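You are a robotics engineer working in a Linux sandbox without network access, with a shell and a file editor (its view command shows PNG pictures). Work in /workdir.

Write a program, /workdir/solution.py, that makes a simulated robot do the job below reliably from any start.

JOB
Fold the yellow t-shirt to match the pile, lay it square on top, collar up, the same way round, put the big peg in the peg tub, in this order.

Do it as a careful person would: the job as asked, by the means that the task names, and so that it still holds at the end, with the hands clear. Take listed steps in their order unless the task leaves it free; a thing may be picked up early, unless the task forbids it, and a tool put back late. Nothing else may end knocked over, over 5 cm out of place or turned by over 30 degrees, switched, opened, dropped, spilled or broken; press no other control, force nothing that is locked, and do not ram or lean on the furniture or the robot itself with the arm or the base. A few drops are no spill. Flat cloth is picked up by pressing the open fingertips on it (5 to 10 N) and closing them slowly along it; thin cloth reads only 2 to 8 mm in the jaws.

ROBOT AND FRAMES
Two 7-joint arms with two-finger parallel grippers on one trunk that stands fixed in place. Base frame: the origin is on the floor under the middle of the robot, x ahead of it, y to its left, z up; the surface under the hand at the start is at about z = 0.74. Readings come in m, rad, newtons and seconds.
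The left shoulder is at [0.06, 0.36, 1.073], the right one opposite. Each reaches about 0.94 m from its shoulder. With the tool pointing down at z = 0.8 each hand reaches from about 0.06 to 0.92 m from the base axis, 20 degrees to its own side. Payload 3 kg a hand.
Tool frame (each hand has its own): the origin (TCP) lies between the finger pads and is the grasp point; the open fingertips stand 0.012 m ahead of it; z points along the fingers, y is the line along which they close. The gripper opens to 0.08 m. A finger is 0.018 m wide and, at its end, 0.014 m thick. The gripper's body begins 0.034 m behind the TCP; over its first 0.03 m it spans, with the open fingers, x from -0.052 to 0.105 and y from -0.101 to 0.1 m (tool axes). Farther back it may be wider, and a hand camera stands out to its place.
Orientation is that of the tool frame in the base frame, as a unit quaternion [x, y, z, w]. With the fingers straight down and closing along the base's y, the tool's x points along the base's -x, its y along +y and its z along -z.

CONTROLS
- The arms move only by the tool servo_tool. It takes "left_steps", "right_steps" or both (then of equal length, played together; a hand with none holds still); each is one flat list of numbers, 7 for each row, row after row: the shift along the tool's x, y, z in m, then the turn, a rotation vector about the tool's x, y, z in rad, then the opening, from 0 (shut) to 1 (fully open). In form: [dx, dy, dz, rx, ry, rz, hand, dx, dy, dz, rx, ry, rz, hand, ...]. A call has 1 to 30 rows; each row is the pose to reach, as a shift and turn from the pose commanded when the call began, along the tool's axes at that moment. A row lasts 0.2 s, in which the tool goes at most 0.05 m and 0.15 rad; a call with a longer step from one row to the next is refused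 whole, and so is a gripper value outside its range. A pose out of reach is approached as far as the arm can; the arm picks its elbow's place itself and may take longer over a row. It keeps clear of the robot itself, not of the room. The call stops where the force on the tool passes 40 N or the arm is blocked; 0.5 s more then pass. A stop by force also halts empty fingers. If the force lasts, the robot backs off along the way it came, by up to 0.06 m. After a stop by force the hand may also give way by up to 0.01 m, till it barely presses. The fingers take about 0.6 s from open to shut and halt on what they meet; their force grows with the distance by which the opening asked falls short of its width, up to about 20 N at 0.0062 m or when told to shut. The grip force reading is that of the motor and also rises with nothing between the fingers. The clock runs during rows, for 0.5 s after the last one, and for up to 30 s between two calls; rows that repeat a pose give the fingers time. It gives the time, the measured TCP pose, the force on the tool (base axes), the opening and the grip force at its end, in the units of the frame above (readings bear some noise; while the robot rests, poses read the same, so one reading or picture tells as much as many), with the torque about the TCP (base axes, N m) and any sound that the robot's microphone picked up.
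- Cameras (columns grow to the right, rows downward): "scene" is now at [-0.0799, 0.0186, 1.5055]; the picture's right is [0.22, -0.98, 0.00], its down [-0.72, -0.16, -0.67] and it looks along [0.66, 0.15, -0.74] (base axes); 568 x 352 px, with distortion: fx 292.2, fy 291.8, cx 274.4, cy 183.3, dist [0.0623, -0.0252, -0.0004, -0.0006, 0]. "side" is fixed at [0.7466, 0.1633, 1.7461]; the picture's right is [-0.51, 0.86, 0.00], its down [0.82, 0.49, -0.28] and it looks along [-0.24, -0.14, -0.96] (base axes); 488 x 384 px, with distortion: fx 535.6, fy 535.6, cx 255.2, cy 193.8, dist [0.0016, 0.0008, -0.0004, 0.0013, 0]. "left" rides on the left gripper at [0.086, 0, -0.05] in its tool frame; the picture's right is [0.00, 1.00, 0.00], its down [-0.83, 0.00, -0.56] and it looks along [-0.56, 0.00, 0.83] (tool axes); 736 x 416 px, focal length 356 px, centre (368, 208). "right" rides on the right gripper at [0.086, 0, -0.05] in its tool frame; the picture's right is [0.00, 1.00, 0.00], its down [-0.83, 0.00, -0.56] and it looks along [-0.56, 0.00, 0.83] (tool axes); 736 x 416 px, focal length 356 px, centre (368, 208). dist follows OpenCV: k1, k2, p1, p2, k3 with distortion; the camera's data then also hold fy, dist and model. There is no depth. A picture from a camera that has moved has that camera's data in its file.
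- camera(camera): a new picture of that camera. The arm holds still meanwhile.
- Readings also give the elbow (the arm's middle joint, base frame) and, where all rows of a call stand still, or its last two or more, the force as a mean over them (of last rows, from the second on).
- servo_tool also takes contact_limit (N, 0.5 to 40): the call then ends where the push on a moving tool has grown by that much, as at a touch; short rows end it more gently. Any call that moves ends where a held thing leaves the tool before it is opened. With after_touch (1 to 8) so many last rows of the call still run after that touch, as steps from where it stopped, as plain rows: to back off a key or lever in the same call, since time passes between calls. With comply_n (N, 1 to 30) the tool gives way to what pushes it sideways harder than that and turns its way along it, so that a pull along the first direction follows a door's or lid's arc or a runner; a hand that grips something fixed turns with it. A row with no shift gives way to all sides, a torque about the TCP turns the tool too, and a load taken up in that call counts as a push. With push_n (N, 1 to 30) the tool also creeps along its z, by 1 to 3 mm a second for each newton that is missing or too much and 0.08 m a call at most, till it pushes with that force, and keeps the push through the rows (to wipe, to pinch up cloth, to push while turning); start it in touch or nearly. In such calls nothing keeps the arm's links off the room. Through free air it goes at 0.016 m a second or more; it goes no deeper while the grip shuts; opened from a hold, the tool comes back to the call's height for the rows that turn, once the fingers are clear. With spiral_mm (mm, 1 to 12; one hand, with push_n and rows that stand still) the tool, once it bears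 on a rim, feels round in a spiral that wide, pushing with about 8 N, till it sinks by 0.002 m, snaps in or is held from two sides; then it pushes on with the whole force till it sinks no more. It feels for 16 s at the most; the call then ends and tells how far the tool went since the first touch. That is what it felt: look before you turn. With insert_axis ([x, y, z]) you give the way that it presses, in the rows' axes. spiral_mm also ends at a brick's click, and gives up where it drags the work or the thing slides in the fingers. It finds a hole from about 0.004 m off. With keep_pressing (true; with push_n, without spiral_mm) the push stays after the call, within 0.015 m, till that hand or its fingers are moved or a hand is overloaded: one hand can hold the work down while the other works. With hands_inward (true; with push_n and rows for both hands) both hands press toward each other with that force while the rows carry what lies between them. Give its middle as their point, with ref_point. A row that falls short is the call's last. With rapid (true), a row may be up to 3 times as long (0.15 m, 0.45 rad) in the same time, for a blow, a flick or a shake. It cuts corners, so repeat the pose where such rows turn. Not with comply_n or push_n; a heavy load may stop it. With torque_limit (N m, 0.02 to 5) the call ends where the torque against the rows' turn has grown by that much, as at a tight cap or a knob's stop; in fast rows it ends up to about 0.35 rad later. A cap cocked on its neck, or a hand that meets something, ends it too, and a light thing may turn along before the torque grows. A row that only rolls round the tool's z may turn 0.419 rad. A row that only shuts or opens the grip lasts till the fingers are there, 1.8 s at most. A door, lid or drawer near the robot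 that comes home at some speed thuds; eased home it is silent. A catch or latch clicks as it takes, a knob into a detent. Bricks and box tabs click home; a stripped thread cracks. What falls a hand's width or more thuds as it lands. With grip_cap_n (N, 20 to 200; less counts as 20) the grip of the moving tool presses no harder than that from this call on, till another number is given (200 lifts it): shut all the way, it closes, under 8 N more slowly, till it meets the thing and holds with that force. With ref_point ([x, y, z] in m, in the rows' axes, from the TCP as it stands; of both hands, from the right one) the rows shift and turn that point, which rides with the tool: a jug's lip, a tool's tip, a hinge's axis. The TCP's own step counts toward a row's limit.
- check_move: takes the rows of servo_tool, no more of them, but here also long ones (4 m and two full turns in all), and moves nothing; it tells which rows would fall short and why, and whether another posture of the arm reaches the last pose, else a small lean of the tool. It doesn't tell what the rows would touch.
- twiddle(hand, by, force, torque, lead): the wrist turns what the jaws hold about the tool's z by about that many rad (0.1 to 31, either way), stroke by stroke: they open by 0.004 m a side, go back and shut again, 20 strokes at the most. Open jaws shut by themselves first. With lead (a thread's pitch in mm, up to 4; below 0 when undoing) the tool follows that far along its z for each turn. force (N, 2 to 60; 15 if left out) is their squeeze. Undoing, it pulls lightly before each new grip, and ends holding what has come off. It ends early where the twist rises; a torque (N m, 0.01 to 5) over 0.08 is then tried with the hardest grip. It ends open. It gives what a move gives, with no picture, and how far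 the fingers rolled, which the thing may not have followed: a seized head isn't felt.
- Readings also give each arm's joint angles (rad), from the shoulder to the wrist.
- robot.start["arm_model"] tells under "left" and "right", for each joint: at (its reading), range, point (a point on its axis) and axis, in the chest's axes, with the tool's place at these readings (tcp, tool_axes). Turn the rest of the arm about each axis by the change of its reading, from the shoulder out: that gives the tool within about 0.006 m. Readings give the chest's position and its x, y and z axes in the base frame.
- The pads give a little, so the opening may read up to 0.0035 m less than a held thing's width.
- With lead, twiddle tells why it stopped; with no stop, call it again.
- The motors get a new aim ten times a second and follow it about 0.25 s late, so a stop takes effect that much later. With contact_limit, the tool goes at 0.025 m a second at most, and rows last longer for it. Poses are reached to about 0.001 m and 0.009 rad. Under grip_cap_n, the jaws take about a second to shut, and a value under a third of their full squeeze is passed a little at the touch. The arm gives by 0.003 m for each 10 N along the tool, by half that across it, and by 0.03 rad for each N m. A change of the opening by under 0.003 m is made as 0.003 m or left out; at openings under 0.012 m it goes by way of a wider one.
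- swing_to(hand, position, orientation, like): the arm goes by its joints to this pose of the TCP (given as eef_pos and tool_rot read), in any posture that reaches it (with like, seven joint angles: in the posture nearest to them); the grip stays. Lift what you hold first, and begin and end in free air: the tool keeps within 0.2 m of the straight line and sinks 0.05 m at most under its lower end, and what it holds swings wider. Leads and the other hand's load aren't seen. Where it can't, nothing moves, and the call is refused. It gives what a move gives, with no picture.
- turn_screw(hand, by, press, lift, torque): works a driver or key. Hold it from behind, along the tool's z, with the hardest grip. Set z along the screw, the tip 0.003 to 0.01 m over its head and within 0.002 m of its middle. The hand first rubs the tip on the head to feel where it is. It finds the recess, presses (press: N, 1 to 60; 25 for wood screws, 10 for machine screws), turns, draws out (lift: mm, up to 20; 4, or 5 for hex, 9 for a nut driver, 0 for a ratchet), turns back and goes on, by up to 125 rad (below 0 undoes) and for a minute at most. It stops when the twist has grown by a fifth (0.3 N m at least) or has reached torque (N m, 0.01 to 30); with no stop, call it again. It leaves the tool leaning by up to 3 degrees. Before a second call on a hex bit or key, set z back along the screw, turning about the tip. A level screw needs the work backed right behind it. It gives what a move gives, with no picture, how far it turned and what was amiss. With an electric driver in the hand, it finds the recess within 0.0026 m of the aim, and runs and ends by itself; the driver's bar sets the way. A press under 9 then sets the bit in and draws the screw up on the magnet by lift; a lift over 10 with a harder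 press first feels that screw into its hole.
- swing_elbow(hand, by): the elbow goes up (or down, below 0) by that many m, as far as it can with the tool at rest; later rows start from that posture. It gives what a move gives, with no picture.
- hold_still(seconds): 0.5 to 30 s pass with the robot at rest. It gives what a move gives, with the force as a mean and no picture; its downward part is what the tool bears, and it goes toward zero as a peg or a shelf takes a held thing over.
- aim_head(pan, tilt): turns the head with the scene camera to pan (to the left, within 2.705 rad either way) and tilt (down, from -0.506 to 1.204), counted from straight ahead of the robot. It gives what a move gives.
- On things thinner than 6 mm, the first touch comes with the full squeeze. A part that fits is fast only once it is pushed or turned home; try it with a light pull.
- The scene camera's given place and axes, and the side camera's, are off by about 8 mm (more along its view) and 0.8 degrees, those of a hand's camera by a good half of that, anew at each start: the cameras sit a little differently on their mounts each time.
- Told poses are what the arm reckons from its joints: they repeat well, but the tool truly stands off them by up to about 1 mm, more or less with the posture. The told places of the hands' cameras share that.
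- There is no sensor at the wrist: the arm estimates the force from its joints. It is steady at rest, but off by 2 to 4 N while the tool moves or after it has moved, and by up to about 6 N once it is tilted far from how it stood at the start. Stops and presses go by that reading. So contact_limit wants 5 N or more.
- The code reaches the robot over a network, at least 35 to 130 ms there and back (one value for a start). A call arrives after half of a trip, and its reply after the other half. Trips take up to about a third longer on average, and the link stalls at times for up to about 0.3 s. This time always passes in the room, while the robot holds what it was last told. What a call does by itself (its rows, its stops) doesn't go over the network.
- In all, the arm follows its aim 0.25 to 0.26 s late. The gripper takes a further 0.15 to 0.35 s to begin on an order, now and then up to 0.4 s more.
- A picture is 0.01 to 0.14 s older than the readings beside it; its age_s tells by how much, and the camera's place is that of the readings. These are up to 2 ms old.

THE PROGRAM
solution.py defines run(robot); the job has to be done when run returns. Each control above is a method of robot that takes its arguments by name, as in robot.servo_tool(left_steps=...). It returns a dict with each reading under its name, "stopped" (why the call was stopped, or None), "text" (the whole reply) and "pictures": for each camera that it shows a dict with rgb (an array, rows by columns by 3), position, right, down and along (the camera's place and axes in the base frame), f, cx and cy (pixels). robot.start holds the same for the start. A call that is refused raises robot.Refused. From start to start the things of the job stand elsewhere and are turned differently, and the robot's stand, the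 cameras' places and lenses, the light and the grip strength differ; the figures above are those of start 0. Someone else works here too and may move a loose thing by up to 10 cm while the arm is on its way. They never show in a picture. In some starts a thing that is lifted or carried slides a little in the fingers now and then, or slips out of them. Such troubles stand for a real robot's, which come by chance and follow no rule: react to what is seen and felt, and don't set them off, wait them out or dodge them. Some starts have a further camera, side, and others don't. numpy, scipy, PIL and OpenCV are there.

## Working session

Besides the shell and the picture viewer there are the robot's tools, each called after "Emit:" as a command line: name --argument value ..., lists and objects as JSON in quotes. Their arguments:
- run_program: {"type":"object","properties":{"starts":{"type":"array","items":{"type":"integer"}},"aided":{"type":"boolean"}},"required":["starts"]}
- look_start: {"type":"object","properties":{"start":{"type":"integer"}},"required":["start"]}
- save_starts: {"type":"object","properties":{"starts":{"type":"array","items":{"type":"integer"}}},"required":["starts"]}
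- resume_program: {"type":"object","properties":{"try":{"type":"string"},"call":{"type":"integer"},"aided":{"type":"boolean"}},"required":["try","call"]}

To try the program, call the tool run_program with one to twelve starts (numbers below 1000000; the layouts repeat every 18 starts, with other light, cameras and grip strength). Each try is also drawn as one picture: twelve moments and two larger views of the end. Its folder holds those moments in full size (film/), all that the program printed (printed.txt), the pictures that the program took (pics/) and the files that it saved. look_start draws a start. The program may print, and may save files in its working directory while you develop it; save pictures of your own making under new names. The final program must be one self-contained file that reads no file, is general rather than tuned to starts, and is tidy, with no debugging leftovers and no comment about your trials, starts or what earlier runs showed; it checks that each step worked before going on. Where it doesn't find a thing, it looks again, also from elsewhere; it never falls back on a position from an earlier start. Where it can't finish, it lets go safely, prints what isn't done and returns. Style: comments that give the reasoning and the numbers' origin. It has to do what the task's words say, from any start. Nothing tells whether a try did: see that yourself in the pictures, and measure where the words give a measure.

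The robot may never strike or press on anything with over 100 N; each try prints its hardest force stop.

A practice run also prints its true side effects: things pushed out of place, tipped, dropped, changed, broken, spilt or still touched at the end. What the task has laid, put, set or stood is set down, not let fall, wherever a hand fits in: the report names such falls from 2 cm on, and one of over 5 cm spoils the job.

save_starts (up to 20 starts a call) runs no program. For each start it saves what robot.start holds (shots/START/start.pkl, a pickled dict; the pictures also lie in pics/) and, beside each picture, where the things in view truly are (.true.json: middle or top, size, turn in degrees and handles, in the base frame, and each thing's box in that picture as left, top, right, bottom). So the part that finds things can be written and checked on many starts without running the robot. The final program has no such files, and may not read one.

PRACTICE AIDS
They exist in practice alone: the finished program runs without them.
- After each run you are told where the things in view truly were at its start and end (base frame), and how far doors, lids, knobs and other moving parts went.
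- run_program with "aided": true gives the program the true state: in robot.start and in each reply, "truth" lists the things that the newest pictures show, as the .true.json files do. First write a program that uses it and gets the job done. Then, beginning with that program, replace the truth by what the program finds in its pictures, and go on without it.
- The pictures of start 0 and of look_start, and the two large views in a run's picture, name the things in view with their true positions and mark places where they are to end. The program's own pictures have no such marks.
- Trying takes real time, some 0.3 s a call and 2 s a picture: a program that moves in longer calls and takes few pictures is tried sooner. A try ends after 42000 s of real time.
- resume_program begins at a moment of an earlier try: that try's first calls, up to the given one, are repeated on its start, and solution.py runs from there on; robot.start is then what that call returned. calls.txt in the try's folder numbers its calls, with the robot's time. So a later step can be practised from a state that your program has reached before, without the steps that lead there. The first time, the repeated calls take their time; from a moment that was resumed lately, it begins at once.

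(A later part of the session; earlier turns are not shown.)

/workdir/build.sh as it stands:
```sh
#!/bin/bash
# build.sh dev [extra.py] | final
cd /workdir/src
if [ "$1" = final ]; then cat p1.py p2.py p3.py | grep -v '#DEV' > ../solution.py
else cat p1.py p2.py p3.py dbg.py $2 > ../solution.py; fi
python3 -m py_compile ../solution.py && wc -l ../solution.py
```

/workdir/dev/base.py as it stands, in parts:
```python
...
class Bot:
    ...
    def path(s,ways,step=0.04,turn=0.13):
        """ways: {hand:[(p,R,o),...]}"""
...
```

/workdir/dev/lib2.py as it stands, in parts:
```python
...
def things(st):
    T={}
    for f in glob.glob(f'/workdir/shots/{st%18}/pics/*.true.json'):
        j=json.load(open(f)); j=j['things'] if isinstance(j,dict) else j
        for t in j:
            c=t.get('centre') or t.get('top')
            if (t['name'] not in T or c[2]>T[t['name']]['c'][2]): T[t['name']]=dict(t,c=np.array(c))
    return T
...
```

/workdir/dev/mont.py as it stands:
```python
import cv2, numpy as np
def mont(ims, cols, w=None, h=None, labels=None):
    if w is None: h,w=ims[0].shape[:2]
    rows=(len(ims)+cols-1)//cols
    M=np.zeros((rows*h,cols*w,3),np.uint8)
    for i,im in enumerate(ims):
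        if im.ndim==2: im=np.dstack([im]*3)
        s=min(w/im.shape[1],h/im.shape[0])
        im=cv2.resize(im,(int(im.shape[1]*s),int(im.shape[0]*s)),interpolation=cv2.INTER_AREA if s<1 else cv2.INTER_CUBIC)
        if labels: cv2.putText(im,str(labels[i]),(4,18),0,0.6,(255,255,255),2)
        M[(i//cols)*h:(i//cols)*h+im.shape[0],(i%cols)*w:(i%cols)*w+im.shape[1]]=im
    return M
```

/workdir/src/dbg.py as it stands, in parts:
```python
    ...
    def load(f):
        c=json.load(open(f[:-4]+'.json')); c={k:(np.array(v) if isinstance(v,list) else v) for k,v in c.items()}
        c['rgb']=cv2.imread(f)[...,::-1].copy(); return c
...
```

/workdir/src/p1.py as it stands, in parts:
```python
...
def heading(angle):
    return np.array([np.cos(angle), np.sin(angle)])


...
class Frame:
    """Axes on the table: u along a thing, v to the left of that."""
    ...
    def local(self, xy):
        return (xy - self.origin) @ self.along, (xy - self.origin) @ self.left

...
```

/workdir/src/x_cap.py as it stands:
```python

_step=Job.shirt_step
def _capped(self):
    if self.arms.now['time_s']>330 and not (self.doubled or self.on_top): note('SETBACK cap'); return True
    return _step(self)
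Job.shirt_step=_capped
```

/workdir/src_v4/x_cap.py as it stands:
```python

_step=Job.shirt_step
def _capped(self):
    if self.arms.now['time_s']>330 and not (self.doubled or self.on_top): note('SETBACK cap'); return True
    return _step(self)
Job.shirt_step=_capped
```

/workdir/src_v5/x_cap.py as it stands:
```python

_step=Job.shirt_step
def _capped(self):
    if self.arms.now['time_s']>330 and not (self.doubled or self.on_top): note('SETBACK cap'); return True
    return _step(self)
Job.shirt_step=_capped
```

```bash
cd /workdir; rm -rf src_v6; cp -r src src_v6; ./build.sh dev x_cap.py; cat dev/sum2.py | head -40
```

```text
1443 ../solution.py
import re,glob,sys
for d in sorted(glob.glob(f'/workdir/runs/{sys.argv[1]}_start*')):
    st=d.split('start')[1]
    if len(sys.argv)>2 and st not in sys.argv[2:]: continue
    out=[]; t=0
    for l in open(d+'/log.txt'):
        l=l.strip().split('] ',1)[-1]; l=re.sub(r'(-?)0?\.(\d{3})\d',r'\1.\2',l.replace('-0.','-.').replace(' 0.',' .').replace('[0.','[.'))
        if 'CHECKPOINT' in l: t=int(float(l.split('t=')[1])); out.append('|')
        elif l.startswith('tab'): out.append('T')
        elif l.startswith('flat?'): out.append('F' if float(l.split('collar')[1].split()[0])<-.42 else 'h')
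        elif l.startswith('widths'): w=re.findall(r'-?\d*\.\d+',l); out.append('w(%s %s %s c%s)'%(w[0],w[1],w[2],w[4]))
        elif l.startswith('N hem'): out.append('hem('+l[6:]+')')
        elif l.startswith('N pack'): out.append('\n    @%d PACK '%t+l.split('] ',1)[1]+'\n   ')
        elif l.startswith('N pile'): out.append('PILE '+l[7:]+'\n   ')
        elif l.startswith('SETBACK'): out.append('!!@%d '%t+l[8:].replace('Setback(','')[:75])
    s=' '.join(out); print(st,s[:1500])
```

Emit:
run_program --starts '[648,649,650,651,652,653,654,655,656,657,658,665]' --aided true

```text
start 648: the program ran to its end; ended at 371 s after 171 calls; force stops 0; side effects: none; picture: runs/052_start648/film.png
truly, at the start (base frame, m): yellow t-shirt middle [0.519, 0.344, 0.762], its own corners (two of the hem, then the upper outer ends) [[0.47, 0.318, 0.743], [0.523, 0.35, 0.742], [0.555, 0.283, 0.741], [0.47, 0.456, 0.742]], the middle of its top edge [0.563, 0.381, 0.742], 22% lying open; big peg middle [0.694, -0.053, 0.748], turned -11.0 degrees; peg tub top [0.65, -0.256, 0.744], turned 26.0 degrees; peg tub middle [0.65, -0.256, 0.765], turned 26.0 degrees; folded yellow t-shirt middle [0.41, -0.269, 0.771], turned -92.0 degrees; folded yellow t-shirt middle [0.409, -0.28, 0.75], turned -95.0 degrees
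truly, at the end (base frame, m): yellow t-shirt middle [0.462, 0.175, 0.752], its own corners (two of the hem, then the upper outer ends) [[0.397, -0.009, 0.742], [0.502, 0.1, 0.745], [0.36, 0.393, 0.767], [0.574, 0.064, 0.741]], the middle of its top edge [0.561, 0.299, 0.746], 52% lying open; big peg middle [0.65, -0.257, 0.752], turned 89.0 degrees; peg tub top [0.65, -0.256, 0.744], turned 26.0 degrees

start 649: the program ran to its end; ended at 379 s after 180 calls; force stops 0; side effects: none; picture: runs/052_start649/film.png
truly, at the start (base frame, m): yellow t-shirt middle [0.578, 0.22, 0.762], its own corners (two of the hem, then the upper outer ends) [[0.542, 0.178, 0.743], [0.579, 0.227, 0.742], [0.634, 0.178, 0.741], [0.49, 0.306, 0.741]], the middle of its top edge [0.605, 0.271, 0.742], 22% lying open; big peg middle [0.707, -0.155, 0.748], turned -16.0 degrees; peg tub top [0.68, -0.37, 0.744], turned -90.0 degrees; folded yellow t-shirt middle [0.459, -0.298, 0.771], turned -87.0 degrees; folded yellow t-shirt middle [0.46, -0.305, 0.75], turned -89.0 degrees; peg tub middle [0.68, -0.37, 0.765], turned -90.0 degrees
truly, at the end (base frame, m): yellow t-shirt middle [0.448, 0.189, 0.758], its own corners (two of the hem, then the upper outer ends) [[0.391, 0.008, 0.757], [0.482, 0.0, 0.761], [0.471, 0.144, 0.75], [0.493, 0.313, 0.743]], the middle of its top edge [0.359, 0.295, 0.745], 35% lying open; big peg middle [0.681, -0.369, 0.752], turned -35.0 degrees; peg tub top [0.68, -0.37, 0.744], turned -90.0 degrees

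start 650: the program ran to its end; ended at 312 s after 145 calls; force stops 0; side effects: none; picture: runs/052_start650/film.png
truly, at the start (base frame, m): yellow t-shirt middle [0.553, 0.213, 0.762], its own corners (two of the hem, then the upper outer ends) [[0.5, 0.195, 0.743], [0.557, 0.218, 0.742], [0.578, 0.147, 0.741], [0.522, 0.332, 0.742]], the middle of its top edge [0.602, 0.242, 0.742], 22% lying open; big peg middle [0.589, -0.121, 0.748], turned 52.0 degrees; peg tub top [0.68, -0.42, 0.744], turned -90.0 degrees; folded yellow t-shirt middle [0.467, -0.334, 0.771], turned -84.0 degrees; folded yellow t-shirt middle [0.469, -0.339, 0.75], turned -87.0 degrees; peg tub middle [0.68, -0.42, 0.765], turned -90.0 degrees
truly, at the end (base frame, m): yellow t-shirt middle [0.467, -0.339, 0.796], its own corners (two of the hem, then the upper outer ends) [[0.546, -0.313, 0.799], [0.55, -0.355, 0.791], [0.481, -0.41, 0.79], [0.492, -0.326, 0.787]], the middle of its top edge [0.572, -0.342, 0.789], 26% lying open; big peg middle [0.68, -0.418, 0.752], turned -18.0 degrees; peg tub top [0.68, -0.42, 0.744], turned -90.0 degrees

start 651: the program ran to its end; ended at 387 s after 184 calls; force stops 0; side effects: none; picture: runs/052_start651/film.png
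truly, at the start (base frame, m): yellow t-shirt middle [0.387, 0.136, 0.762], its own corners (two of the hem, then the upper outer ends) [[0.332, 0.128, 0.743], [0.392, 0.14, 0.742], [0.4, 0.067, 0.741], [0.379, 0.259, 0.742]], the middle of its top edge [0.441, 0.156, 0.742], 22% lying open; big peg middle [0.76, -0.246, 0.748], turned -3.0 degrees; peg tub top [0.58, -0.47, 0.744], turned -90.0 degrees; folded yellow t-shirt middle [0.364, -0.337, 0.771], turned -88.0 degrees; folded yellow t-shirt middle [0.364, -0.345, 0.75], turned -91.0 degrees; peg tub middle [0.58, -0.47, 0.765], turned -90.0 degrees
truly, at the end (base frame, m): yellow t-shirt middle [0.482, 0.201, 0.752], its own corners (two of the hem, then the upper outer ends) [[0.413, 0.014, 0.742], [0.57, -0.005, 0.742], [0.667, 0.284, 0.746], [0.459, 0.249, 0.754]], the middle of its top edge [0.445, 0.358, 0.742], 61% lying open; big peg middle [0.581, -0.468, 0.752], turned 119.0 degrees; peg tub top [0.58, -0.47, 0.744], turned -90.0 degrees

start 652: the program ran to its end; ended at 356 s after 169 calls; force stops 0; side effects: none; picture: runs/052_start652/film.png
truly, at the start (base frame, m): yellow t-shirt middle [0.474, 0.211, 0.762], its own corners (two of the hem, then the upper outer ends) [[0.423, 0.189, 0.743], [0.479, 0.216, 0.742], [0.505, 0.147, 0.741], [0.435, 0.327, 0.742]], the middle of its top edge [0.522, 0.244, 0.742], 22% lying open; big peg middle [0.657, -0.204, 0.748], turned 100.0 degrees; peg tub top [0.68, -0.42, 0.744], turned -90.0 degrees; folded yellow t-shirt middle [0.46, -0.277, 0.771], turned -85.0 degrees; folded yellow t-shirt middle [0.462, -0.282, 0.75], turned -87.0 degrees; peg tub middle [0.68, -0.42, 0.765], turned -90.0 degrees
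truly, at the end (base frame, m): yellow t-shirt middle [0.452, -0.272, 0.795], its own corners (two of the hem, then the upper outer ends) [[0.535, -0.26, 0.796], [0.538, -0.322, 0.797], [0.457, -0.322, 0.801], [0.485, -0.215, 0.791]], the middle of its top edge [0.548, -0.264, 0.785], 27% lying open; big peg middle [0.681, -0.421, 0.752], turned 110.0 degrees; peg tub top [0.68, -0.42, 0.744], turned -90.0 degrees

start 653: the program ran to its end; ended at 302 s after 146 calls; force stops 0; side effects: none; picture: runs/052_start653/film.png
truly, at the start (base frame, m): yellow t-shirt middle [0.539, 0.324, 0.762], its own corners (two of the hem, then the upper outer ends) [[0.485, 0.312, 0.743], [0.544, 0.329, 0.742], [0.559, 0.257, 0.741], [0.518, 0.446, 0.742]], the middle of its top edge [0.591, 0.35, 0.742], 22% lying open; big peg middle [0.831, -0.209, 0.748], turned 159.0 degrees; peg tub top [0.73, -0.32, 0.744], turned -90.0 degrees; folded yellow t-shirt middle [0.52, -0.198, 0.771], turned -88.0 degrees; folded yellow t-shirt middle [0.52, -0.205, 0.75], turned -90.0 degrees; peg tub middle [0.73, -0.32, 0.765], turned -90.0 degrees
truly, at the end (base frame, m): yellow t-shirt middle [0.521, -0.193, 0.795], its own corners (two of the hem, then the upper outer ends) [[0.599, -0.162, 0.791], [0.602, -0.228, 0.792], [0.529, -0.22, 0.793], [0.536, -0.148, 0.79]], the middle of its top edge [0.62, -0.206, 0.783], 27% lying open; big peg middle [0.729, -0.317, 0.752], turned -45.0 degrees; peg tub top [0.73, -0.32, 0.744], turned -90.0 degrees

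start 654: the program ran to its end; ended at 403 s after 183 calls; force stops 0; side effects: none; picture: runs/052_start654/film.png
truly, at the start (base frame, m): yellow t-shirt middle [0.501, 0.388, 0.762], its own corners (two of the hem, then the upper outer ends) [[0.452, 0.36, 0.743], [0.504, 0.394, 0.742], [0.539, 0.329, 0.741], [0.447, 0.499, 0.742]], the middle of its top edge [0.543, 0.427, 0.742], 22% lying open; big peg middle [0.761, 0.064, 0.748], turned -83.0 degrees; peg tub top [0.68, -0.27, 0.744], turned -90.0 degrees; folded yellow t-shirt middle [0.46, -0.225, 0.771], turned -85.0 degrees; peg tub middle [0.68, -0.27, 0.765], turned -90.0 degrees; folded yellow t-shirt middle [0.462, -0.23, 0.75], turned -88.0 degrees
truly, at the end (base frame, m): yellow t-shirt middle [0.427, 0.146, 0.752], its own corners (two of the hem, then the upper outer ends) [[0.394, -0.036, 0.745], [0.562, 0.004, 0.742], [0.421, 0.048, 0.759], [0.47, 0.255, 0.741]], the middle of its top edge [0.401, 0.28, 0.778], 37% lying open; big peg middle [0.683, -0.272, 0.752], turned 158.0 degrees; peg tub top [0.68, -0.27, 0.744], turned -90.0 degrees

start 655: the program ran to its end; ended at 419 s after 176 calls; force stops 0; side effects: none; picture: runs/052_start655/film.png
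truly, at the start (base frame, m): yellow t-shirt middle [0.594, 0.213, 0.762], its own corners (two of the hem, then the upper outer ends) [[0.54, 0.199, 0.743], [0.599, 0.219, 0.742], [0.616, 0.147, 0.741], [0.57, 0.334, 0.742]], the middle of its top edge [0.645, 0.241, 0.742], 22% lying open; big peg middle [0.65, -0.145, 0.748], turned -138.0 degrees; peg tub top [0.68, -0.37, 0.744], turned -90.0 degrees; folded yellow t-shirt middle [0.459, -0.281, 0.771], turned -94.0 degrees; peg tub middle [0.68, -0.37, 0.765], turned -90.0 degrees; folded yellow t-shirt middle [0.457, -0.294, 0.75], turned -97.0 degrees
truly, at the end (base frame, m): yellow t-shirt middle [0.478, 0.211, 0.754], its own corners (two of the hem, then the upper outer ends) [[0.609, 0.149, 0.747], [0.393, -0.014, 0.742], [0.634, 0.12, 0.747], [0.404, 0.343, 0.754]], the middle of its top edge [0.508, 0.342, 0.742], 44% lying open; big peg middle [0.68, -0.369, 0.752], turned 165.0 degrees; peg tub top [0.68, -0.37, 0.744], turned -90.0 degrees

start 656: the program ran to its end; ended at 397 s after 177 calls; force stops 0; side effects: none; picture: runs/052_start656/film.png
truly, at the start (base frame, m): yellow t-shirt middle [0.487, 0.113, 0.762], its own corners (two of the hem, then the upper outer ends) [[0.432, 0.105, 0.743], [0.492, 0.117, 0.742], [0.5, 0.044, 0.741], [0.478, 0.235, 0.742]], the middle of its top edge [0.541, 0.133, 0.742], 22% lying open; big peg middle [0.595, -0.121, 0.748], turned 50.0 degrees; peg tub top [0.63, -0.47, 0.744], turned -90.0 degrees; folded yellow t-shirt middle [0.424, -0.367, 0.771], turned -90.0 degrees; peg tub middle [0.63, -0.47, 0.765], turned -90.0 degrees; folded yellow t-shirt middle [0.423, -0.376, 0.75], turned -93.0 degrees
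truly, at the end (base frame, m): yellow t-shirt middle [0.554, 0.188, 0.745], its own corners (two of the hem, then the upper outer ends) [[0.784, 0.03, 0.743], [0.772, 0.341, 0.742], [0.478, 0.353, 0.741], [0.471, 0.032, 0.741]], the middle of its top edge [0.351, 0.188, 0.742], 94% lying open; big peg middle [0.634, -0.465, 0.752], turned 155.0 degrees; peg tub top [0.63, -0.47, 0.744], turned -90.0 degrees

start 657: the program ran to its end; ended at 342 s after 164 calls; force stops 0; side effects: none; picture: runs/052_start657/film.png
truly, at the start (base frame, m): yellow t-shirt middle [0.433, 0.315, 0.762], its own corners (two of the hem, then the upper outer ends) [[0.382, 0.292, 0.743], [0.437, 0.32, 0.742], [0.464, 0.252, 0.741], [0.39, 0.43, 0.742]], the middle of its top edge [0.479, 0.349, 0.742], 22% lying open; big peg middle [0.616, -0.028, 0.748], turned 124.0 degrees; peg tub top [0.58, -0.37, 0.744], turned -90.0 degrees; folded yellow t-shirt middle [0.402, -0.166, 0.771], turned -103.0 degrees; folded yellow t-shirt middle [0.399, -0.176, 0.75], turned -106.0 degrees; peg tub middle [0.58, -0.37, 0.765], turned -90.0 degrees
truly, at the end (base frame, m): yellow t-shirt middle [0.393, -0.171, 0.795], its own corners (two of the hem, then the upper outer ends) [[0.486, -0.118, 0.79], [0.458, -0.219, 0.794], [0.391, -0.238, 0.798], [0.414, -0.148, 0.786]], the middle of its top edge [0.483, -0.187, 0.783], 28% lying open; big peg middle [0.579, -0.37, 0.752], turned 97.0 degrees; peg tub top [0.58, -0.37, 0.744], turned -90.0 degrees

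start 658: the program ran to its end; ended at 395 s after 184 calls; force stops 0; side effects: none; picture: runs/052_start658/film.png
truly, at the start (base frame, m): yellow t-shirt middle [0.501, 0.436, 0.762], its own corners (two of the hem, then the upper outer ends) [[0.452, 0.409, 0.743], [0.504, 0.442, 0.742], [0.538, 0.377, 0.741], [0.448, 0.547, 0.742]], the middle of its top edge [0.544, 0.474, 0.742], 22% lying open; big peg middle [0.619, -0.097, 0.748], turned -74.0 degrees; peg tub top [0.63, -0.22, 0.744], turned -90.0 degrees; peg tub middle [0.63, -0.22, 0.765], turned -90.0 degrees; folded yellow t-shirt middle [0.415, -0.152, 0.771], turned -91.0 degrees; folded yellow t-shirt middle [0.413, -0.161, 0.75], turned -93.0 degrees
truly, at the end (base frame, m): yellow t-shirt middle [0.417, -0.156, 0.795], its own corners (two of the hem, then the upper outer ends) [[0.505, -0.13, 0.794], [0.505, -0.191, 0.798], [0.421, -0.217, 0.79], [0.41, -0.115, 0.791]], the middle of its top edge [0.507, -0.154, 0.784], 26% lying open; big peg middle [0.63, -0.22, 0.752], turned 0.0 degrees; peg tub top [0.63, -0.22, 0.744], turned -90.0 degrees

start 665: the program ran to its end; ended at 303 s after 144 calls; force stops 0; side effects: none; picture: runs/052_start665/film.png
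truly, at the start (base frame, m): yellow t-shirt middle [0.627, 0.283, 0.762], its own corners (two of the hem, then the upper outer ends) [[0.572, 0.272, 0.743], [0.632, 0.288, 0.742], [0.645, 0.216, 0.741], [0.609, 0.405, 0.742]], the middle of its top edge [0.679, 0.308, 0.742], 22% lying open; big peg middle [0.811, -0.098, 0.748], turned -65.0 degrees; peg tub top [0.73, -0.32, 0.744], turned -90.0 degrees; folded yellow t-shirt middle [0.52, -0.155, 0.771], turned -88.0 degrees; folded yellow t-shirt middle [0.52, -0.162, 0.75], turned -90.0 degrees; peg tub middle [0.73, -0.32, 0.765], turned -90.0 degrees
truly, at the end (base frame, m): yellow t-shirt middle [0.521, -0.157, 0.795], its own corners (two of the hem, then the upper outer ends) [[0.599, -0.127, 0.795], [0.605, -0.201, 0.796], [0.533, -0.211, 0.797], [0.549, -0.117, 0.791]], the middle of its top edge [0.615, -0.158, 0.784], 27% lying open; big peg middle [0.73, -0.319, 0.752], turned -79.0 degrees; peg tub top [0.73, -0.32, 0.744], turned -90.0 degrees
```

```bash
cd /workdir; python3 dev/sum2.py 052
```

```text
648 T | T | h T | | h | F | | | T !!@292 cap
649 T | T | h | F | w(.245 .253 .259 c.011) | w(.195 .193 .190 c.011) hem(-.000 .008 [.008 .003]) | 
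    @212 PACK 1.591 .215 .208 .916 print [-.005 .006] collar [-.111 -.009 .003]
    T | | T !!@297 cap
650 T | T | h | F | w(.255 .248 .281 c-.015) | w(.174 .177 .177 c-.013) hem(.003 -.001 [-.000 .004]) | 
    @220 PACK -.000 .222 .186 .901 print [-.019 -.005] collar [-.110 .011 .003]
    PILE -.004 .006 .007 -.000 print .020 -.013
   
651 T | T | h | F | w(.243 .244 .262 c-.011) | w(.173 .176 .171 c-.007) !!@177 'a move was stopped: stopped in row 6 (left hand): the arm was blocked (arm | w(.175 .177 .173 c-.013) hem(.001 -.000 [.008 .017]) | 
    @234 PACK -2.290 .212 .198 .894 print [-.007 .007] collar [-.108 -.013 .002]
    T | | T !!@309 cap
652 T | T | h | F | w(.248 .246 .264 c-.007) | w(.180 .180 .181 c-.005) !!@216 'a move was stopped: stopped in row 2 (left hand): the arm was blocked (arm | w(.178 .180 .181 c-.007) hem(-.001 -.003 [.002 .007]) | 
    @271 PACK .000 .220 .206 .885 print [-.021 .005] collar [-.111 -.009 .003]
    PILE .004 -.004 .008 .015 print .009 .005
   
653 T | T | h | F | w(.251 .245 .265 c-.015) | w(.184 .185 .183 c-.013) hem(.002 -.000 [.002 .007]) | 
    @224 PACK -3.731 .213 .187 .945 print [-.016 -.006] collar [-.108 .011 .001]
    PILE -.002 .004 .002 .006 print .028 -.005
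   
654 T | T | | h | F | w(.248 .246 .271 c-.013) | w(.174 .179 .181 c-.009) hem(-.002 -.007 [.002 .006]) | 
    @287 PACK -5.194 .211 .181 .934 print [-.018 -.006] collar [-.107 .015 .002]
    T | !!@337 cap
655 T | T | h T | | T | | h | F T !!@325 cap
656 T | T | h T | | T | | T | | h !!@332 cap
657 T | T | h | F | w(.240 .250 .262 c.007) | w(.201 .199 .197 c.009) hem(.003 .031 [.000 .000]) | 
    @260 PACK -.000 .222 .204 .942 print [-.015 -.001] collar [-.114 -.005 .002]
    PILE -.003 -.004 .012 .011 print .018 -.014
   
658 T !!@0 'the pile is not in sight') T | T | | h | F | w(.240 .244 .262 c-.007) | w(.183 .184 .184 c-.007) hem(.002 .003 [.005 .006]) | 
    @314 PACK -3.433 .214 .198 .908 print [-.020 -.003] collar [-.110 -.001 .002]
    PILE -.004 .006 .010 .006 print .025 -.017
   
665 T | T | h | F | w(.254 .254 .272 c-.005) | w(.190 .189 .186 c-.001) hem(.001 .003 [.005 .002]) | 
    @220 PACK -7.199 .221 .195 .937 print [-.017 .002] collar [-.110 .001 .002]
    PILE -.004 -.002 .008 .006 print .023 -.004
   
```

```bash
cd /workdir; cat dev/fin4.py; python3 dev/fin4.py 052; grep -B6 -A3 "blocked" runs/052_start651/log.txt | cut -c1-330; grep -B6 -A3 "blocked" runs/052_start652/log.txt | cut -c1-330
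```

```text
exec(open('/workdir/dev/lib2.py').read())
# strip's shoulder end, package and pile for each start (fin4.py RUN [starts])
ims=[]; only=[a for a in sys.argv[2:] if a.isdigit()]
for d in sorted(glob.glob(f'/workdir/runs/{sys.argv[1]}_start*')):
    d=os.path.basename(d); st=d.split('start')[1]
    if only and st not in only: continue
    T=things(int(st))['folded yellow t-shirt']; p=T['c']; TP=timed_pics(d); near=lambda t:load(min(TP,key=lambda f:abs(f[0]-t))[1]); ts=tp=tl=None
    for l in open(f'/workdir/runs/{d}/log.txt'):
        if 'CHECKPOINT' in l: t=float(l.split('t=')[1])
        if ' t=' in l: now=float(l.split(' t=')[1].split()[0])
        if 'widths [' in l and float(l.split('widths [')[1].split()[0])<0.225 and tp is None: ts=t
        if 'N pack' in l and tp is None: tp=t; q=[float(x) for x in l.split('N pack [')[1].split(']')[0].split()]
        if 'N pile' in l and tl is None: tl=now
    blank=np.zeros((280,280,3),np.uint8)
    if ts:
        c=near(ts); m=as_map(c,0.75); cl=max(patches(morph(is_yellow(m),cv2.MORPH_OPEN,0.004),0.01),key=area); G=GRID[cl]; x=G[:,0].min(); y=G[G[:,0]<x+.2][:,1].mean()
        im=hi(c,x-.02,x+.26,y-.14,y+.14,0.001,0.75).copy()
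    else: im=blank.copy()
    cv2.putText(im,st,(3,16),0,0.6,(255,0,0),2); ims.append(im)
    ims.append(hi(near(tp),q[0]-.14,q[0]+.14,q[1]-.14,q[1]+.14,0.001,0.756).copy() if tp else blank)
    if tl is None: ims.append(blank); continue
    im=hi(near(tl),p[0]-0.14,p[0]+0.14,p[1]-0.14,p[1]+0.14,0.001,0.792).copy(); fr=Frame(p[:2],heading(np.radians(T['yaw']+90)))
    cv2.polylines(im,[np.array([((p[:2]+0.14-fr.place(a*.1145,b*.0945))/0.001)[::-1] for a,b in((1,1),(1,-1),(-1,-1),(-1,1))]).astype(int)],True,(255,255,255),1)
    ims.append(im)
save('a',mont(ims,6,240,240))
[2341] CHECKPOINT step t=177.3
[2341] widths [0.1738 0.1760 0.1718] collar -0.4385 -0.0070 0.0027 yaw -1.9662
[2345]   swing t=181.3 l [0.382 0.229 0.88 ] F[ 0 -2  1] o80.1 g0 q[ 0.4 -0.2 -0.   0.5]| r [ 0.42 -0.45  1.05] F[ 0 -1  0] o80.1 g0 q[-0.2 -0.5 -0.  -0. ]| 
[2347]   swing t=183.8 l [0.382 0.228 0.88 ] F[-1 -2  1] o80.1 g0 q[ 0.4 -0.2 -0.   0.5]| r [ 0.378 -0.032  0.88 ] F[ 0 -2  2] o80.1 g0 q[ 0.8  0.1 -0.   0. ]| 
[2350]   move t=186.1 l [0.382 0.168 0.785] F[-2 -1  2] o44.0 g0 q[0.1 0.3 0.5 0.8]| r [0.379 0.029 0.784] F[ 0 -2  2] o44.0 g0 q[ 0.9  0.4  0.  -0. ]| 
[2384]   move t=187.6 l [0.381 0.167 0.76 ] F[0 0 2] o32.0 g0 q[0.1 0.4 0.5 0.9]| r [0.378 0.03  0.76 ] F[ 0 -2  3] o32.0 g0 q[ 0.9  0.5  0.  -0. ]| 
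[2444]   move t=189.2 l [0.383 0.168 0.758] F[ 0 -1  3] o13.9 g0 q[0.1 0.4 0.5 0.9]| r [0.379 0.031 0.757] F[ 0 -2  2] o14.6 g0 q[ 0.9  0.5  0.  -0. ]| stopped in row 6 (left hand): the arm was blocked (arm near the other arm); the commanded 
[2444] SETBACK Setback('a move was stopped: stopped in row 6 (left hand): the arm was blocked (arm near the other arm); the commanded pose is now the measured one') 
[2662]   move t=195.2 l [0.383 0.168 0.758] F[-1 -1  3] o35.0 g0 q[0.1 0.4 0.5 0.9]| r [0.378 0.03  0.758] F[-1  0  1] o35.4 g0 q[ 0.9  0.5  0.  -0. ]| stopped in row 4 (left hand): the arm was blocked (arm near the other arm); the commanded 
[2690]   move t=196.6 l [0.382 0.168 0.899] F[ 0 -1  0] o80.1 g0 q[ 0.2 -0.2  0.4  0.5]| r [0.379 0.03  0.9  ] F[ 0 -2  1] o80.1 g0 q[ 0.8  0.1  0.  -0. ]| 
[2694]   swing t=199.1 l [0.383 0.168 0.899] F[-1 -2  1] o80.1 g0 q[ 0.2 -0.2  0.4  0.5]| r [ 0.42 -0.45  1.05] F[ 1 -2  1] o80.1 g0 q[-0.2 -0.5 -0.  -0. ]| 
[2697]   swing t=202.4 l [0.54  0.221 1.27 ] F[-2 -1  0] o80.1 g0 q[0.2 0.2 0.  0.1]| r [ 0.42 -0.45  1.05] F[ 0 -2  2] o80.1 g0 q[-0.2 -0.5 -0.  -0. ]| 
[2549] CHECKPOINT step t=216.3
[2550] widths [0.1805 0.1800 0.1810] collar -0.4411 -0.0050 0.0025 yaw -1.5620
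[2553]   swing t=220.1 l [0.383 0.234 0.88 ] F[0 0 0] o80.0 g0 q[ 0.4 -0.2 -0.   0.5]| r [ 0.42 -0.45  1.05] F[0 0 2] o80.0 g0 q[-0.2 -0.5 -0.  -0. ]| 
[2556]   swing t=222.6 l [0.383 0.235 0.88 ] F[ 0  1 -1] o80.0 g0 q[ 0.4 -0.2 -0.   0.5]| r [ 0.379 -0.026  0.88 ] F[0 0 0] o80.0 g0 q[ 0.8  0.1  0.  -0. ]| 
[2559]   move t=224.8 l [0.382 0.174 0.785] F[ 0  0 -1] o56.8 g0 q[0.1 0.3 0.5 0.9]| r [0.379 0.033 0.785] F[-2  0 -1] o56.0 g0 q[ 0.9  0.4  0.  -0. ]| 
[2588]   move t=226.4 l [0.384 0.175 0.76 ] F[-1  0 -1] o31.8 g0 q[0.1 0.4 0.5 0.9]| r [0.379 0.033 0.76 ] F[0 0 2] o32.0 g0 q[ 0.9  0.5  0.  -0. ]| 
[2619]   move t=227.2 l [0.384 0.176 0.76 ] F[-1  0 -1] o31.8 g0 q[0.1 0.4 0.5 0.9]| r [0.38  0.032 0.76 ] F[ 0 -1  1] o32.0 g0 q[ 0.9  0.5  0.  -0. ]| stopped in row 2 (left hand): the arm was blocked (arm near the other arm); the commanded 
[2619] SETBACK Setback('a move was stopped: stopped in row 2 (left hand): the arm was blocked (arm near the other arm); the commanded pose is now the measured one') 
[2669]   move t=228.8 l [0.383 0.176 0.761] F[-2  0  0] o34.8 g0 q[0.1 0.4 0.5 0.9]| r [0.379 0.032 0.76 ] F[-1 -1  2] o35.0 g0 q[ 0.9  0.5  0.  -0. ]| 
[2706]   move t=230.1 l [0.383 0.176 0.9  ] F[-2  0 -1] o34.8 g0 q[ 0.2 -0.2  0.4  0.6]| r [0.379 0.032 0.899] F[0 0 0] o35.0 g0 q[ 0.8  0.2  0.1 -0. ]| 
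[2709]   swing t=232.8 l [0.383 0.176 0.9  ] F[-2  1  0] o34.8 g0 q[ 0.2 -0.2  0.4  0.6]| r [ 0.42 -0.45  1.05] F[ 1  1 -1] o35.0 g0 q[-0.2 -0.5 -0.  -0. ]| 
```

View /workdir/pics/a.jpg

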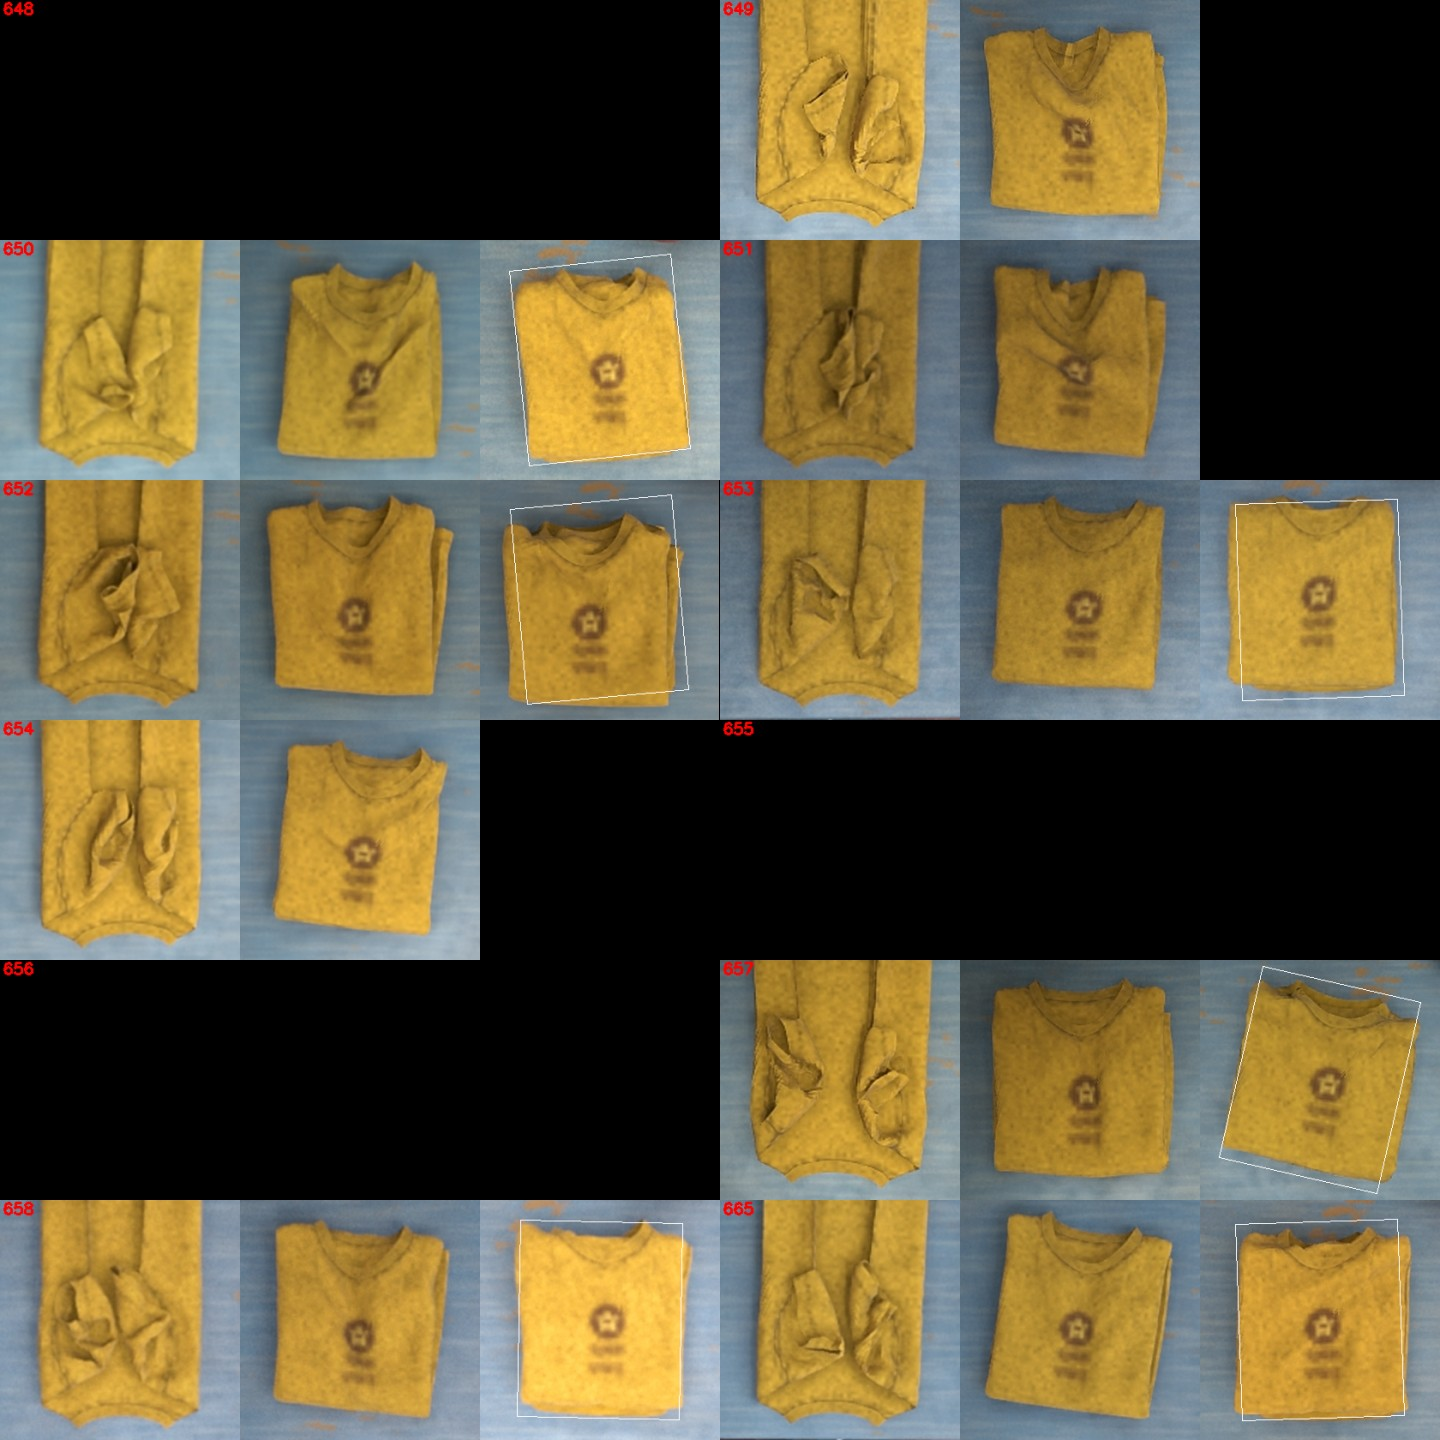

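```bash
cd /workdir; for s in 648 649 650 651 652 653 654 657 658 665; do echo $s $(grep -m1 " pile \[" runs/052_start$s/log.txt | cut -c8-100) '|' $(grep " pile \[" runs/052_start$s/log.txt | sed -n 2,3p | awk '{print $(NF-5),$(NF-4)}' | tr '\n' '/'); done; echo; for s in 651 652 650 654 649; do echo $s; awk '/widths \[0\.1/{n=NR} {a[NR]=$0} END{for(i=n+3;i<=n+5;i++) print a[i]}' runs/052_start$s/log.txt | cut -c8-200; done; grep -l "near the other arm" runs/0[34]*/log.txt | wc -l; ls -d runs/0[34]*/ | wc -l; grep -h "near the other arm" runs/04*/log.txt | cut -c8-230 | head
```

```text
648 pile [0.4085 -0.2728] -2.4367 0.2149 0.1845 0.7800 print [-0.0240 0.0054] | 0.2181 0.1861/
649 pile [0.4574 -0.3002] 3.5763 0.2163 0.1813 0.7800 print [-0.0247 0.0131] | 0.2191 0.1848/
650 pile [0.4640 -0.3323] 4.8645 0.2174 0.1810 0.7800 print [-0.0256 0.0094] | 0.2199 0.1819/0.2186 0.1837/
651 pile [0.3644 -0.3350] 1.2730 0.2135 0.1793 0.7800 print [-0.0240 0.0046] | 0.2180 0.1800/
652 pile [0.4573 -0.2787] 5.9469 0.2172 0.1833 0.7800 print [-0.0220 0.0066] | 0.2184 0.1856/0.2182 0.1834/
653 pile [0.5138 -0.2009] 2.4367 0.2170 0.1848 0.7800 print [-0.0212 0.0098] | 0.2189 0.1867/0.2160 0.1800/
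654 pile [0.4575 -0.2308] 5.7106 0.2173 0.1861 0.7800 print [-0.0257 0.0149] | 0.2197 0.1870/
657 pile [0.3994 -0.1725] -12.2648 0.2157 0.1894 0.7800 print [-0.0249 0.0113] | 0.2172 0.1909/0.2195 0.1846/
658 pile [0.4090 -0.1580] 0.0000 0.2140 0.1840 0.7800 print [-0.0173 0.0185] | 0.2160 0.1860/0.2160 0.1800/
665 pile [0.5150 -0.1600] -0.0000 0.2180 0.1880 0.7800 print [-0.0248 0.0121] | 0.2200 0.1900/0.2200 0.1820/

651
  move t=211.0 l [0.381 0.167 0.786] F[-2  0  1] o32.1 g0 q[0.2 0.3 0.5 0.9]| r [0.378 0.029 0.785] F[ 0 -1  2] o32.1 g0 q[ 0.7  0.4  0.1 -0.1]| 
  move t=212.6 l [0.38  0.167 0.76 ] F[ 0 -1  4] o32.1 g0 q[0.  0.4 0.6 0.8]| r [0.378 0.029 0.761] F[0 0 2] o32.1 g0 q[ 0.8  0.5  0.1 -0.2]| 
  move t=214.9 l [0.382 0.167 0.757] F[ 2 -1 12] o2.4 g19 q[0.  0.4 0.6 0.8]| r [0.378 0.03  0.756] F[ 0 -1  9] o2.4 g21 q[ 0.8  0.5  0.1 -0.2]| 
652
  move t=246.6 l [0.383 0.175 0.785] F[-1  1  0] o55.6 g0 q[0.2 0.3 0.4 1. ]| r [0.379 0.031 0.786] F[0 0 2] o32.0 g0 q[ 0.8  0.4  0.  -0. ]| 
  move t=248.6 l [0.385 0.175 0.761] F[0 0 2] o31.6 g0 q[0.1 0.4 0.5 0.9]| r [0.381 0.031 0.76 ] F[-1  0  0] o32.0 g0 q[ 0.8  0.5  0.  -0. ]| 
  move t=251.2 l [0.387 0.176 0.757] F[ 1  0 14] o2.0 g37 q[0.  0.4 0.5 0.9]| r [0.382 0.032 0.757] F[ 1 -1 10] o2.4 g43 q[ 0.8  0.5  0.  -0.1]| 
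650
  move t=196.4 l [0.378 0.174 0.785] F[-2 -1 -2] o52.0 g0 q[0.1 0.3 0.5 0.9]| r [0.371 0.034 0.785] F[-2  1  1] o48.6 g0 q[ 0.7  0.4  0.1 -0.1]| 
  move t=198.3 l [0.378 0.173 0.76 ] F[ 0 -2 -1] o32.0 g0 q[-0.   0.4  0.6  0.8]| r [0.372 0.033 0.76 ] F[-1 -2  1] o32.6 g0 q[ 0.8  0.5  0.1 -0.2]| 
  move t=200.9 l [0.38  0.173 0.757] F[0 0 9] o2.0 g33 q[-0.   0.4  0.6  0.8]| r [0.373 0.034 0.757] F[-1  2  6] o3.7 g37 q[ 0.8  0.5  0.1 -0.2]| 
654
  move t=258.8 l [0.384 0.173 0.785] F[ 0 -1  0] o44.7 g0 q[0.2 0.3 0.4 1. ]| r [0.386 0.03  0.785] F[ 2  0 -2] o41.5 g0 q[ 0.9  0.4  0.  -0. ]| 
  move t=260.8 l [0.385 0.173 0.761] F[ 0 -1  1] o31.8 g0 q[0.1 0.4 0.5 0.9]| r [0.385 0.032 0.761] F[ 0  0 -2] o31.5 g0 q[ 0.9  0.5  0.  -0. ]| 
  move t=262.9 l [0.388 0.173 0.757] F[ 4 -2 14] o5.5 g5 q[0.  0.4 0.6 0.8]| r [0.386 0.032 0.756] F[ 3 -1  6] o2.7 g14 q[ 0.9  0.5  0.  -0. ]| 
649
  move t=188.6 l [0.391 0.179 0.785] F[ 0 -1  1] o43.9 g0 q[0.3 0.3 0.3 1. ]| r [0.388 0.032 0.786] F[ 0 -1  1] o42.8 g0 q[ 0.8  0.4  0.  -0. ]| 
  move t=190.7 l [0.391 0.18  0.76 ] F[ 1 -1  0] o31.9 g0 q[0.1 0.4 0.5 0.9]| r [0.387 0.031 0.759] F[0 0 2] o31.9 g0 q[ 0.8  0.5  0.  -0. ]| 
  move t=192.9 l [0.392 0.18  0.757] F[ 2 -2 12] o2.1 g28 q[0.  0.4 0.5 0.8]| r [0.388 0.03  0.756] F[-1  0  7] o2.5 g27 q[ 0.8  0.5  0.  -0. ]| 
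3
86
```

```bash
cd /workdir; cat > dev/pl.py <<'E'
exec(open('/workdir/dev/lib2.py').read())
import re
rows=[]
for d in sorted(glob.glob('/workdir/runs/0[345]*_start*')):
    n=int(os.path.basename(d)[:3])
    if n<36 or not os.path.exists(d+'/log.txt'): continue
    st=int(d.split('start')[1]); T=things(st)['folded yellow t-shirt']; p=T['c']; fr=Frame(p[:2],heading(np.radians(T['yaw']+90)))
    tr=None; pk=None
    for l in open(d+'/log.txt'):
        if 'TRUTH' in l: tr=l
        if 'N pack' in l: pk=[float(x) for x in re.findall(r'-?\d*\.\d+',l.split('N pack')[1])]
        if 'N pile' in l and tr:
            x=[float(a) for a in re.findall(r'-?\d*\.\d+',l.split('N pile')[1])]
            t=[float(a) for a in re.findall(r'-?\d*\.\d+',tr.split('TRUTH')[1])]
            neck=np.array(t[12:15]); u,v=fr.local(neck[:2])
            rows.append((n,st,*x[:6],u,v,neck[2],pk[3] if pk else 0))
R=np.array(rows); print(len(R))
for name,c in (('near',R[:,2]),('far',R[:,3]),('n+f',R[:,2]+R[:,3]),('right',R[:,4]),('left',R[:,5]),('l+r',R[:,4]+R[:,5]),('emb u',R[:,6]),('emb v',R[:,7]),('neck u',R[:,8]),('neck v',R[:,9]),('neck z',R[:,10]),('pk len',R[:,11])):
    print('%7s'%name,np.round(np.percentile(c,[0,5,25,50,75,95,100]),3))
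for r in R:
    if r[8]<0.085 or r[10]>0.792 or abs(r[9])>0.016: print(int(r[0]),int(r[1]),np.round(r[2:],3))
E
python3 dev/pl.py
```

```text
39
   near [-0.026 -0.004 -0.004 -0.002  0.001  0.004  0.01 ]
    far [-0.006 -0.004 -0.002  0.003  0.006  0.016  0.019]
    n+f [-0.028 -0.008 -0.003  0.002  0.006  0.013  0.021]
  right [-0.008 -0.008 -0.001  0.002  0.008  0.013  0.018]
   left [-0.004 -0.002  0.002  0.007  0.013  0.021  0.074]
    l+r [-0.009 -0.006  0.004  0.008  0.021  0.032  0.076]
  emb u [0.    0.009 0.017 0.019 0.023 0.029 0.031]
  emb v [-0.017 -0.013 -0.007 -0.004  0.004  0.009  0.011]
 neck u [0.077 0.08  0.088 0.093 0.104 0.113 0.119]
 neck v [-0.019 -0.011 -0.006  0.002  0.01   0.025  0.563]
 neck z [0.745 0.782 0.783 0.783 0.784 0.786 0.789]
 pk len [0.21  0.21  0.215 0.219 0.221 0.222 0.224]
36 594 [ 0.002  0.003 -0.001  0.006  0.018  0.006  0.088  0.025  0.783  0.22 ]
37 599 [ 0.003  0.019 -0.004  0.015  0.023  0.011  0.113  0.023  0.783  0.22 ]
37 602 [ 0.002 -0.004  0.004 -0.002  0.     0.002  0.08   0.563  0.745  0.22 ]
37 608 [ 0.    -0.002 -0.008 -0.002  0.016 -0.006  0.082  0.003  0.785  0.221]
37 611 [ 0.001  0.006 -0.005  0.009  0.021 -0.008  0.08  -0.004  0.784  0.221]
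38 618 [-0.003  0.016  0.009  0.004  0.028  0.009  0.105  0.029  0.783  0.221]
39 612 [-0.004 -0.002 -0.001 -0.004  0.022 -0.008  0.085  0.004  0.784  0.219]
39 623 [ 0.002  0.004 -0.002  0.007  0.018  0.009  0.077  0.015  0.783  0.224]
46 630 [-0.001 -0.004  0.013  0.018  0.007 -0.005  0.089  0.016  0.783  0.212]
46 636 [ 0.01  -0.004 -0.001  0.035  0.025  0.011  0.081 -0.002  0.783  0.219]
46 641 [ 0.003 -0.004  0.005  0.01   0.014 -0.01   0.084 -0.006  0.783  0.218]
52 650 [-0.005  0.007  0.008 -0.     0.02  -0.013  0.104 -0.019  0.789  0.222]
52 657 [-0.004 -0.004  0.013  0.011  0.019 -0.014  0.084 -0.002  0.783  0.222]
```

```bash
cd /workdir; grep TRUTH runs/052_start657/log.txt | tail -1; python3 - <<'E'
import json,glob
f=sorted(glob.glob('/workdir/runs/052_start657/pics/*.true.json'))
print(len(f))
t=json.load(open('/workdir/shots/9/pics/000_scene.true.json'))
for x in (t if isinstance(t,list) else t.get('things',t)):
    if 'shirt' in x['name']: print(x)
E
```

```text
[5124] TRUTH [[[.486 -.118 .79] [.458 -.219 .794] [.391 -.238 .798] [.414 -.148 .786]] [.483 -.187 .783] .28 .82 'C' [[.511 -.092 .795] [.322 -.052 .804] [.282 -.248 .789] [.466 -.28 .79]]]
0
{'name': 'yellow t-shirt', 'centre': [0.433, 0.315, 0.762], 'corners': [[0.54, 0.344, 0.75], [0.379, 0.432, 0.745], [0.322, 0.299, 0.755], [0.435, 0.219, 0.757]], 'top_z': 0.805, 'own_corners': [[0.382, 0.292, 0.743], [0.437, 0.32, 0.742], [0.464, 0.252, 0.741], [0.39, 0.43, 0.742]], 'lies_open': 0.22, 'neck': [0.479, 0.349, 0.742], 'box': [174, 165, 231, 211]}
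{'name': 'folded yellow t-shirt', 'centre': [0.402, -0.166, 0.771], 'size': [0.189, 0.229, 0.021], 'yaw': -103.0, 'tilt': 0, 'foot_top_z': [0.761, 0.782], 'box': [301, 175, 355, 231]}
{'name': 'folded yellow t-shirt', 'centre': [0.399, -0.176, 0.75], 'size': [0.189, 0.229, 0.021], 'yaw': -106.0, 'tilt': 0, 'foot_top_z': [0.738, 0.762], 'box': [301, 192, 356, 236]}
```

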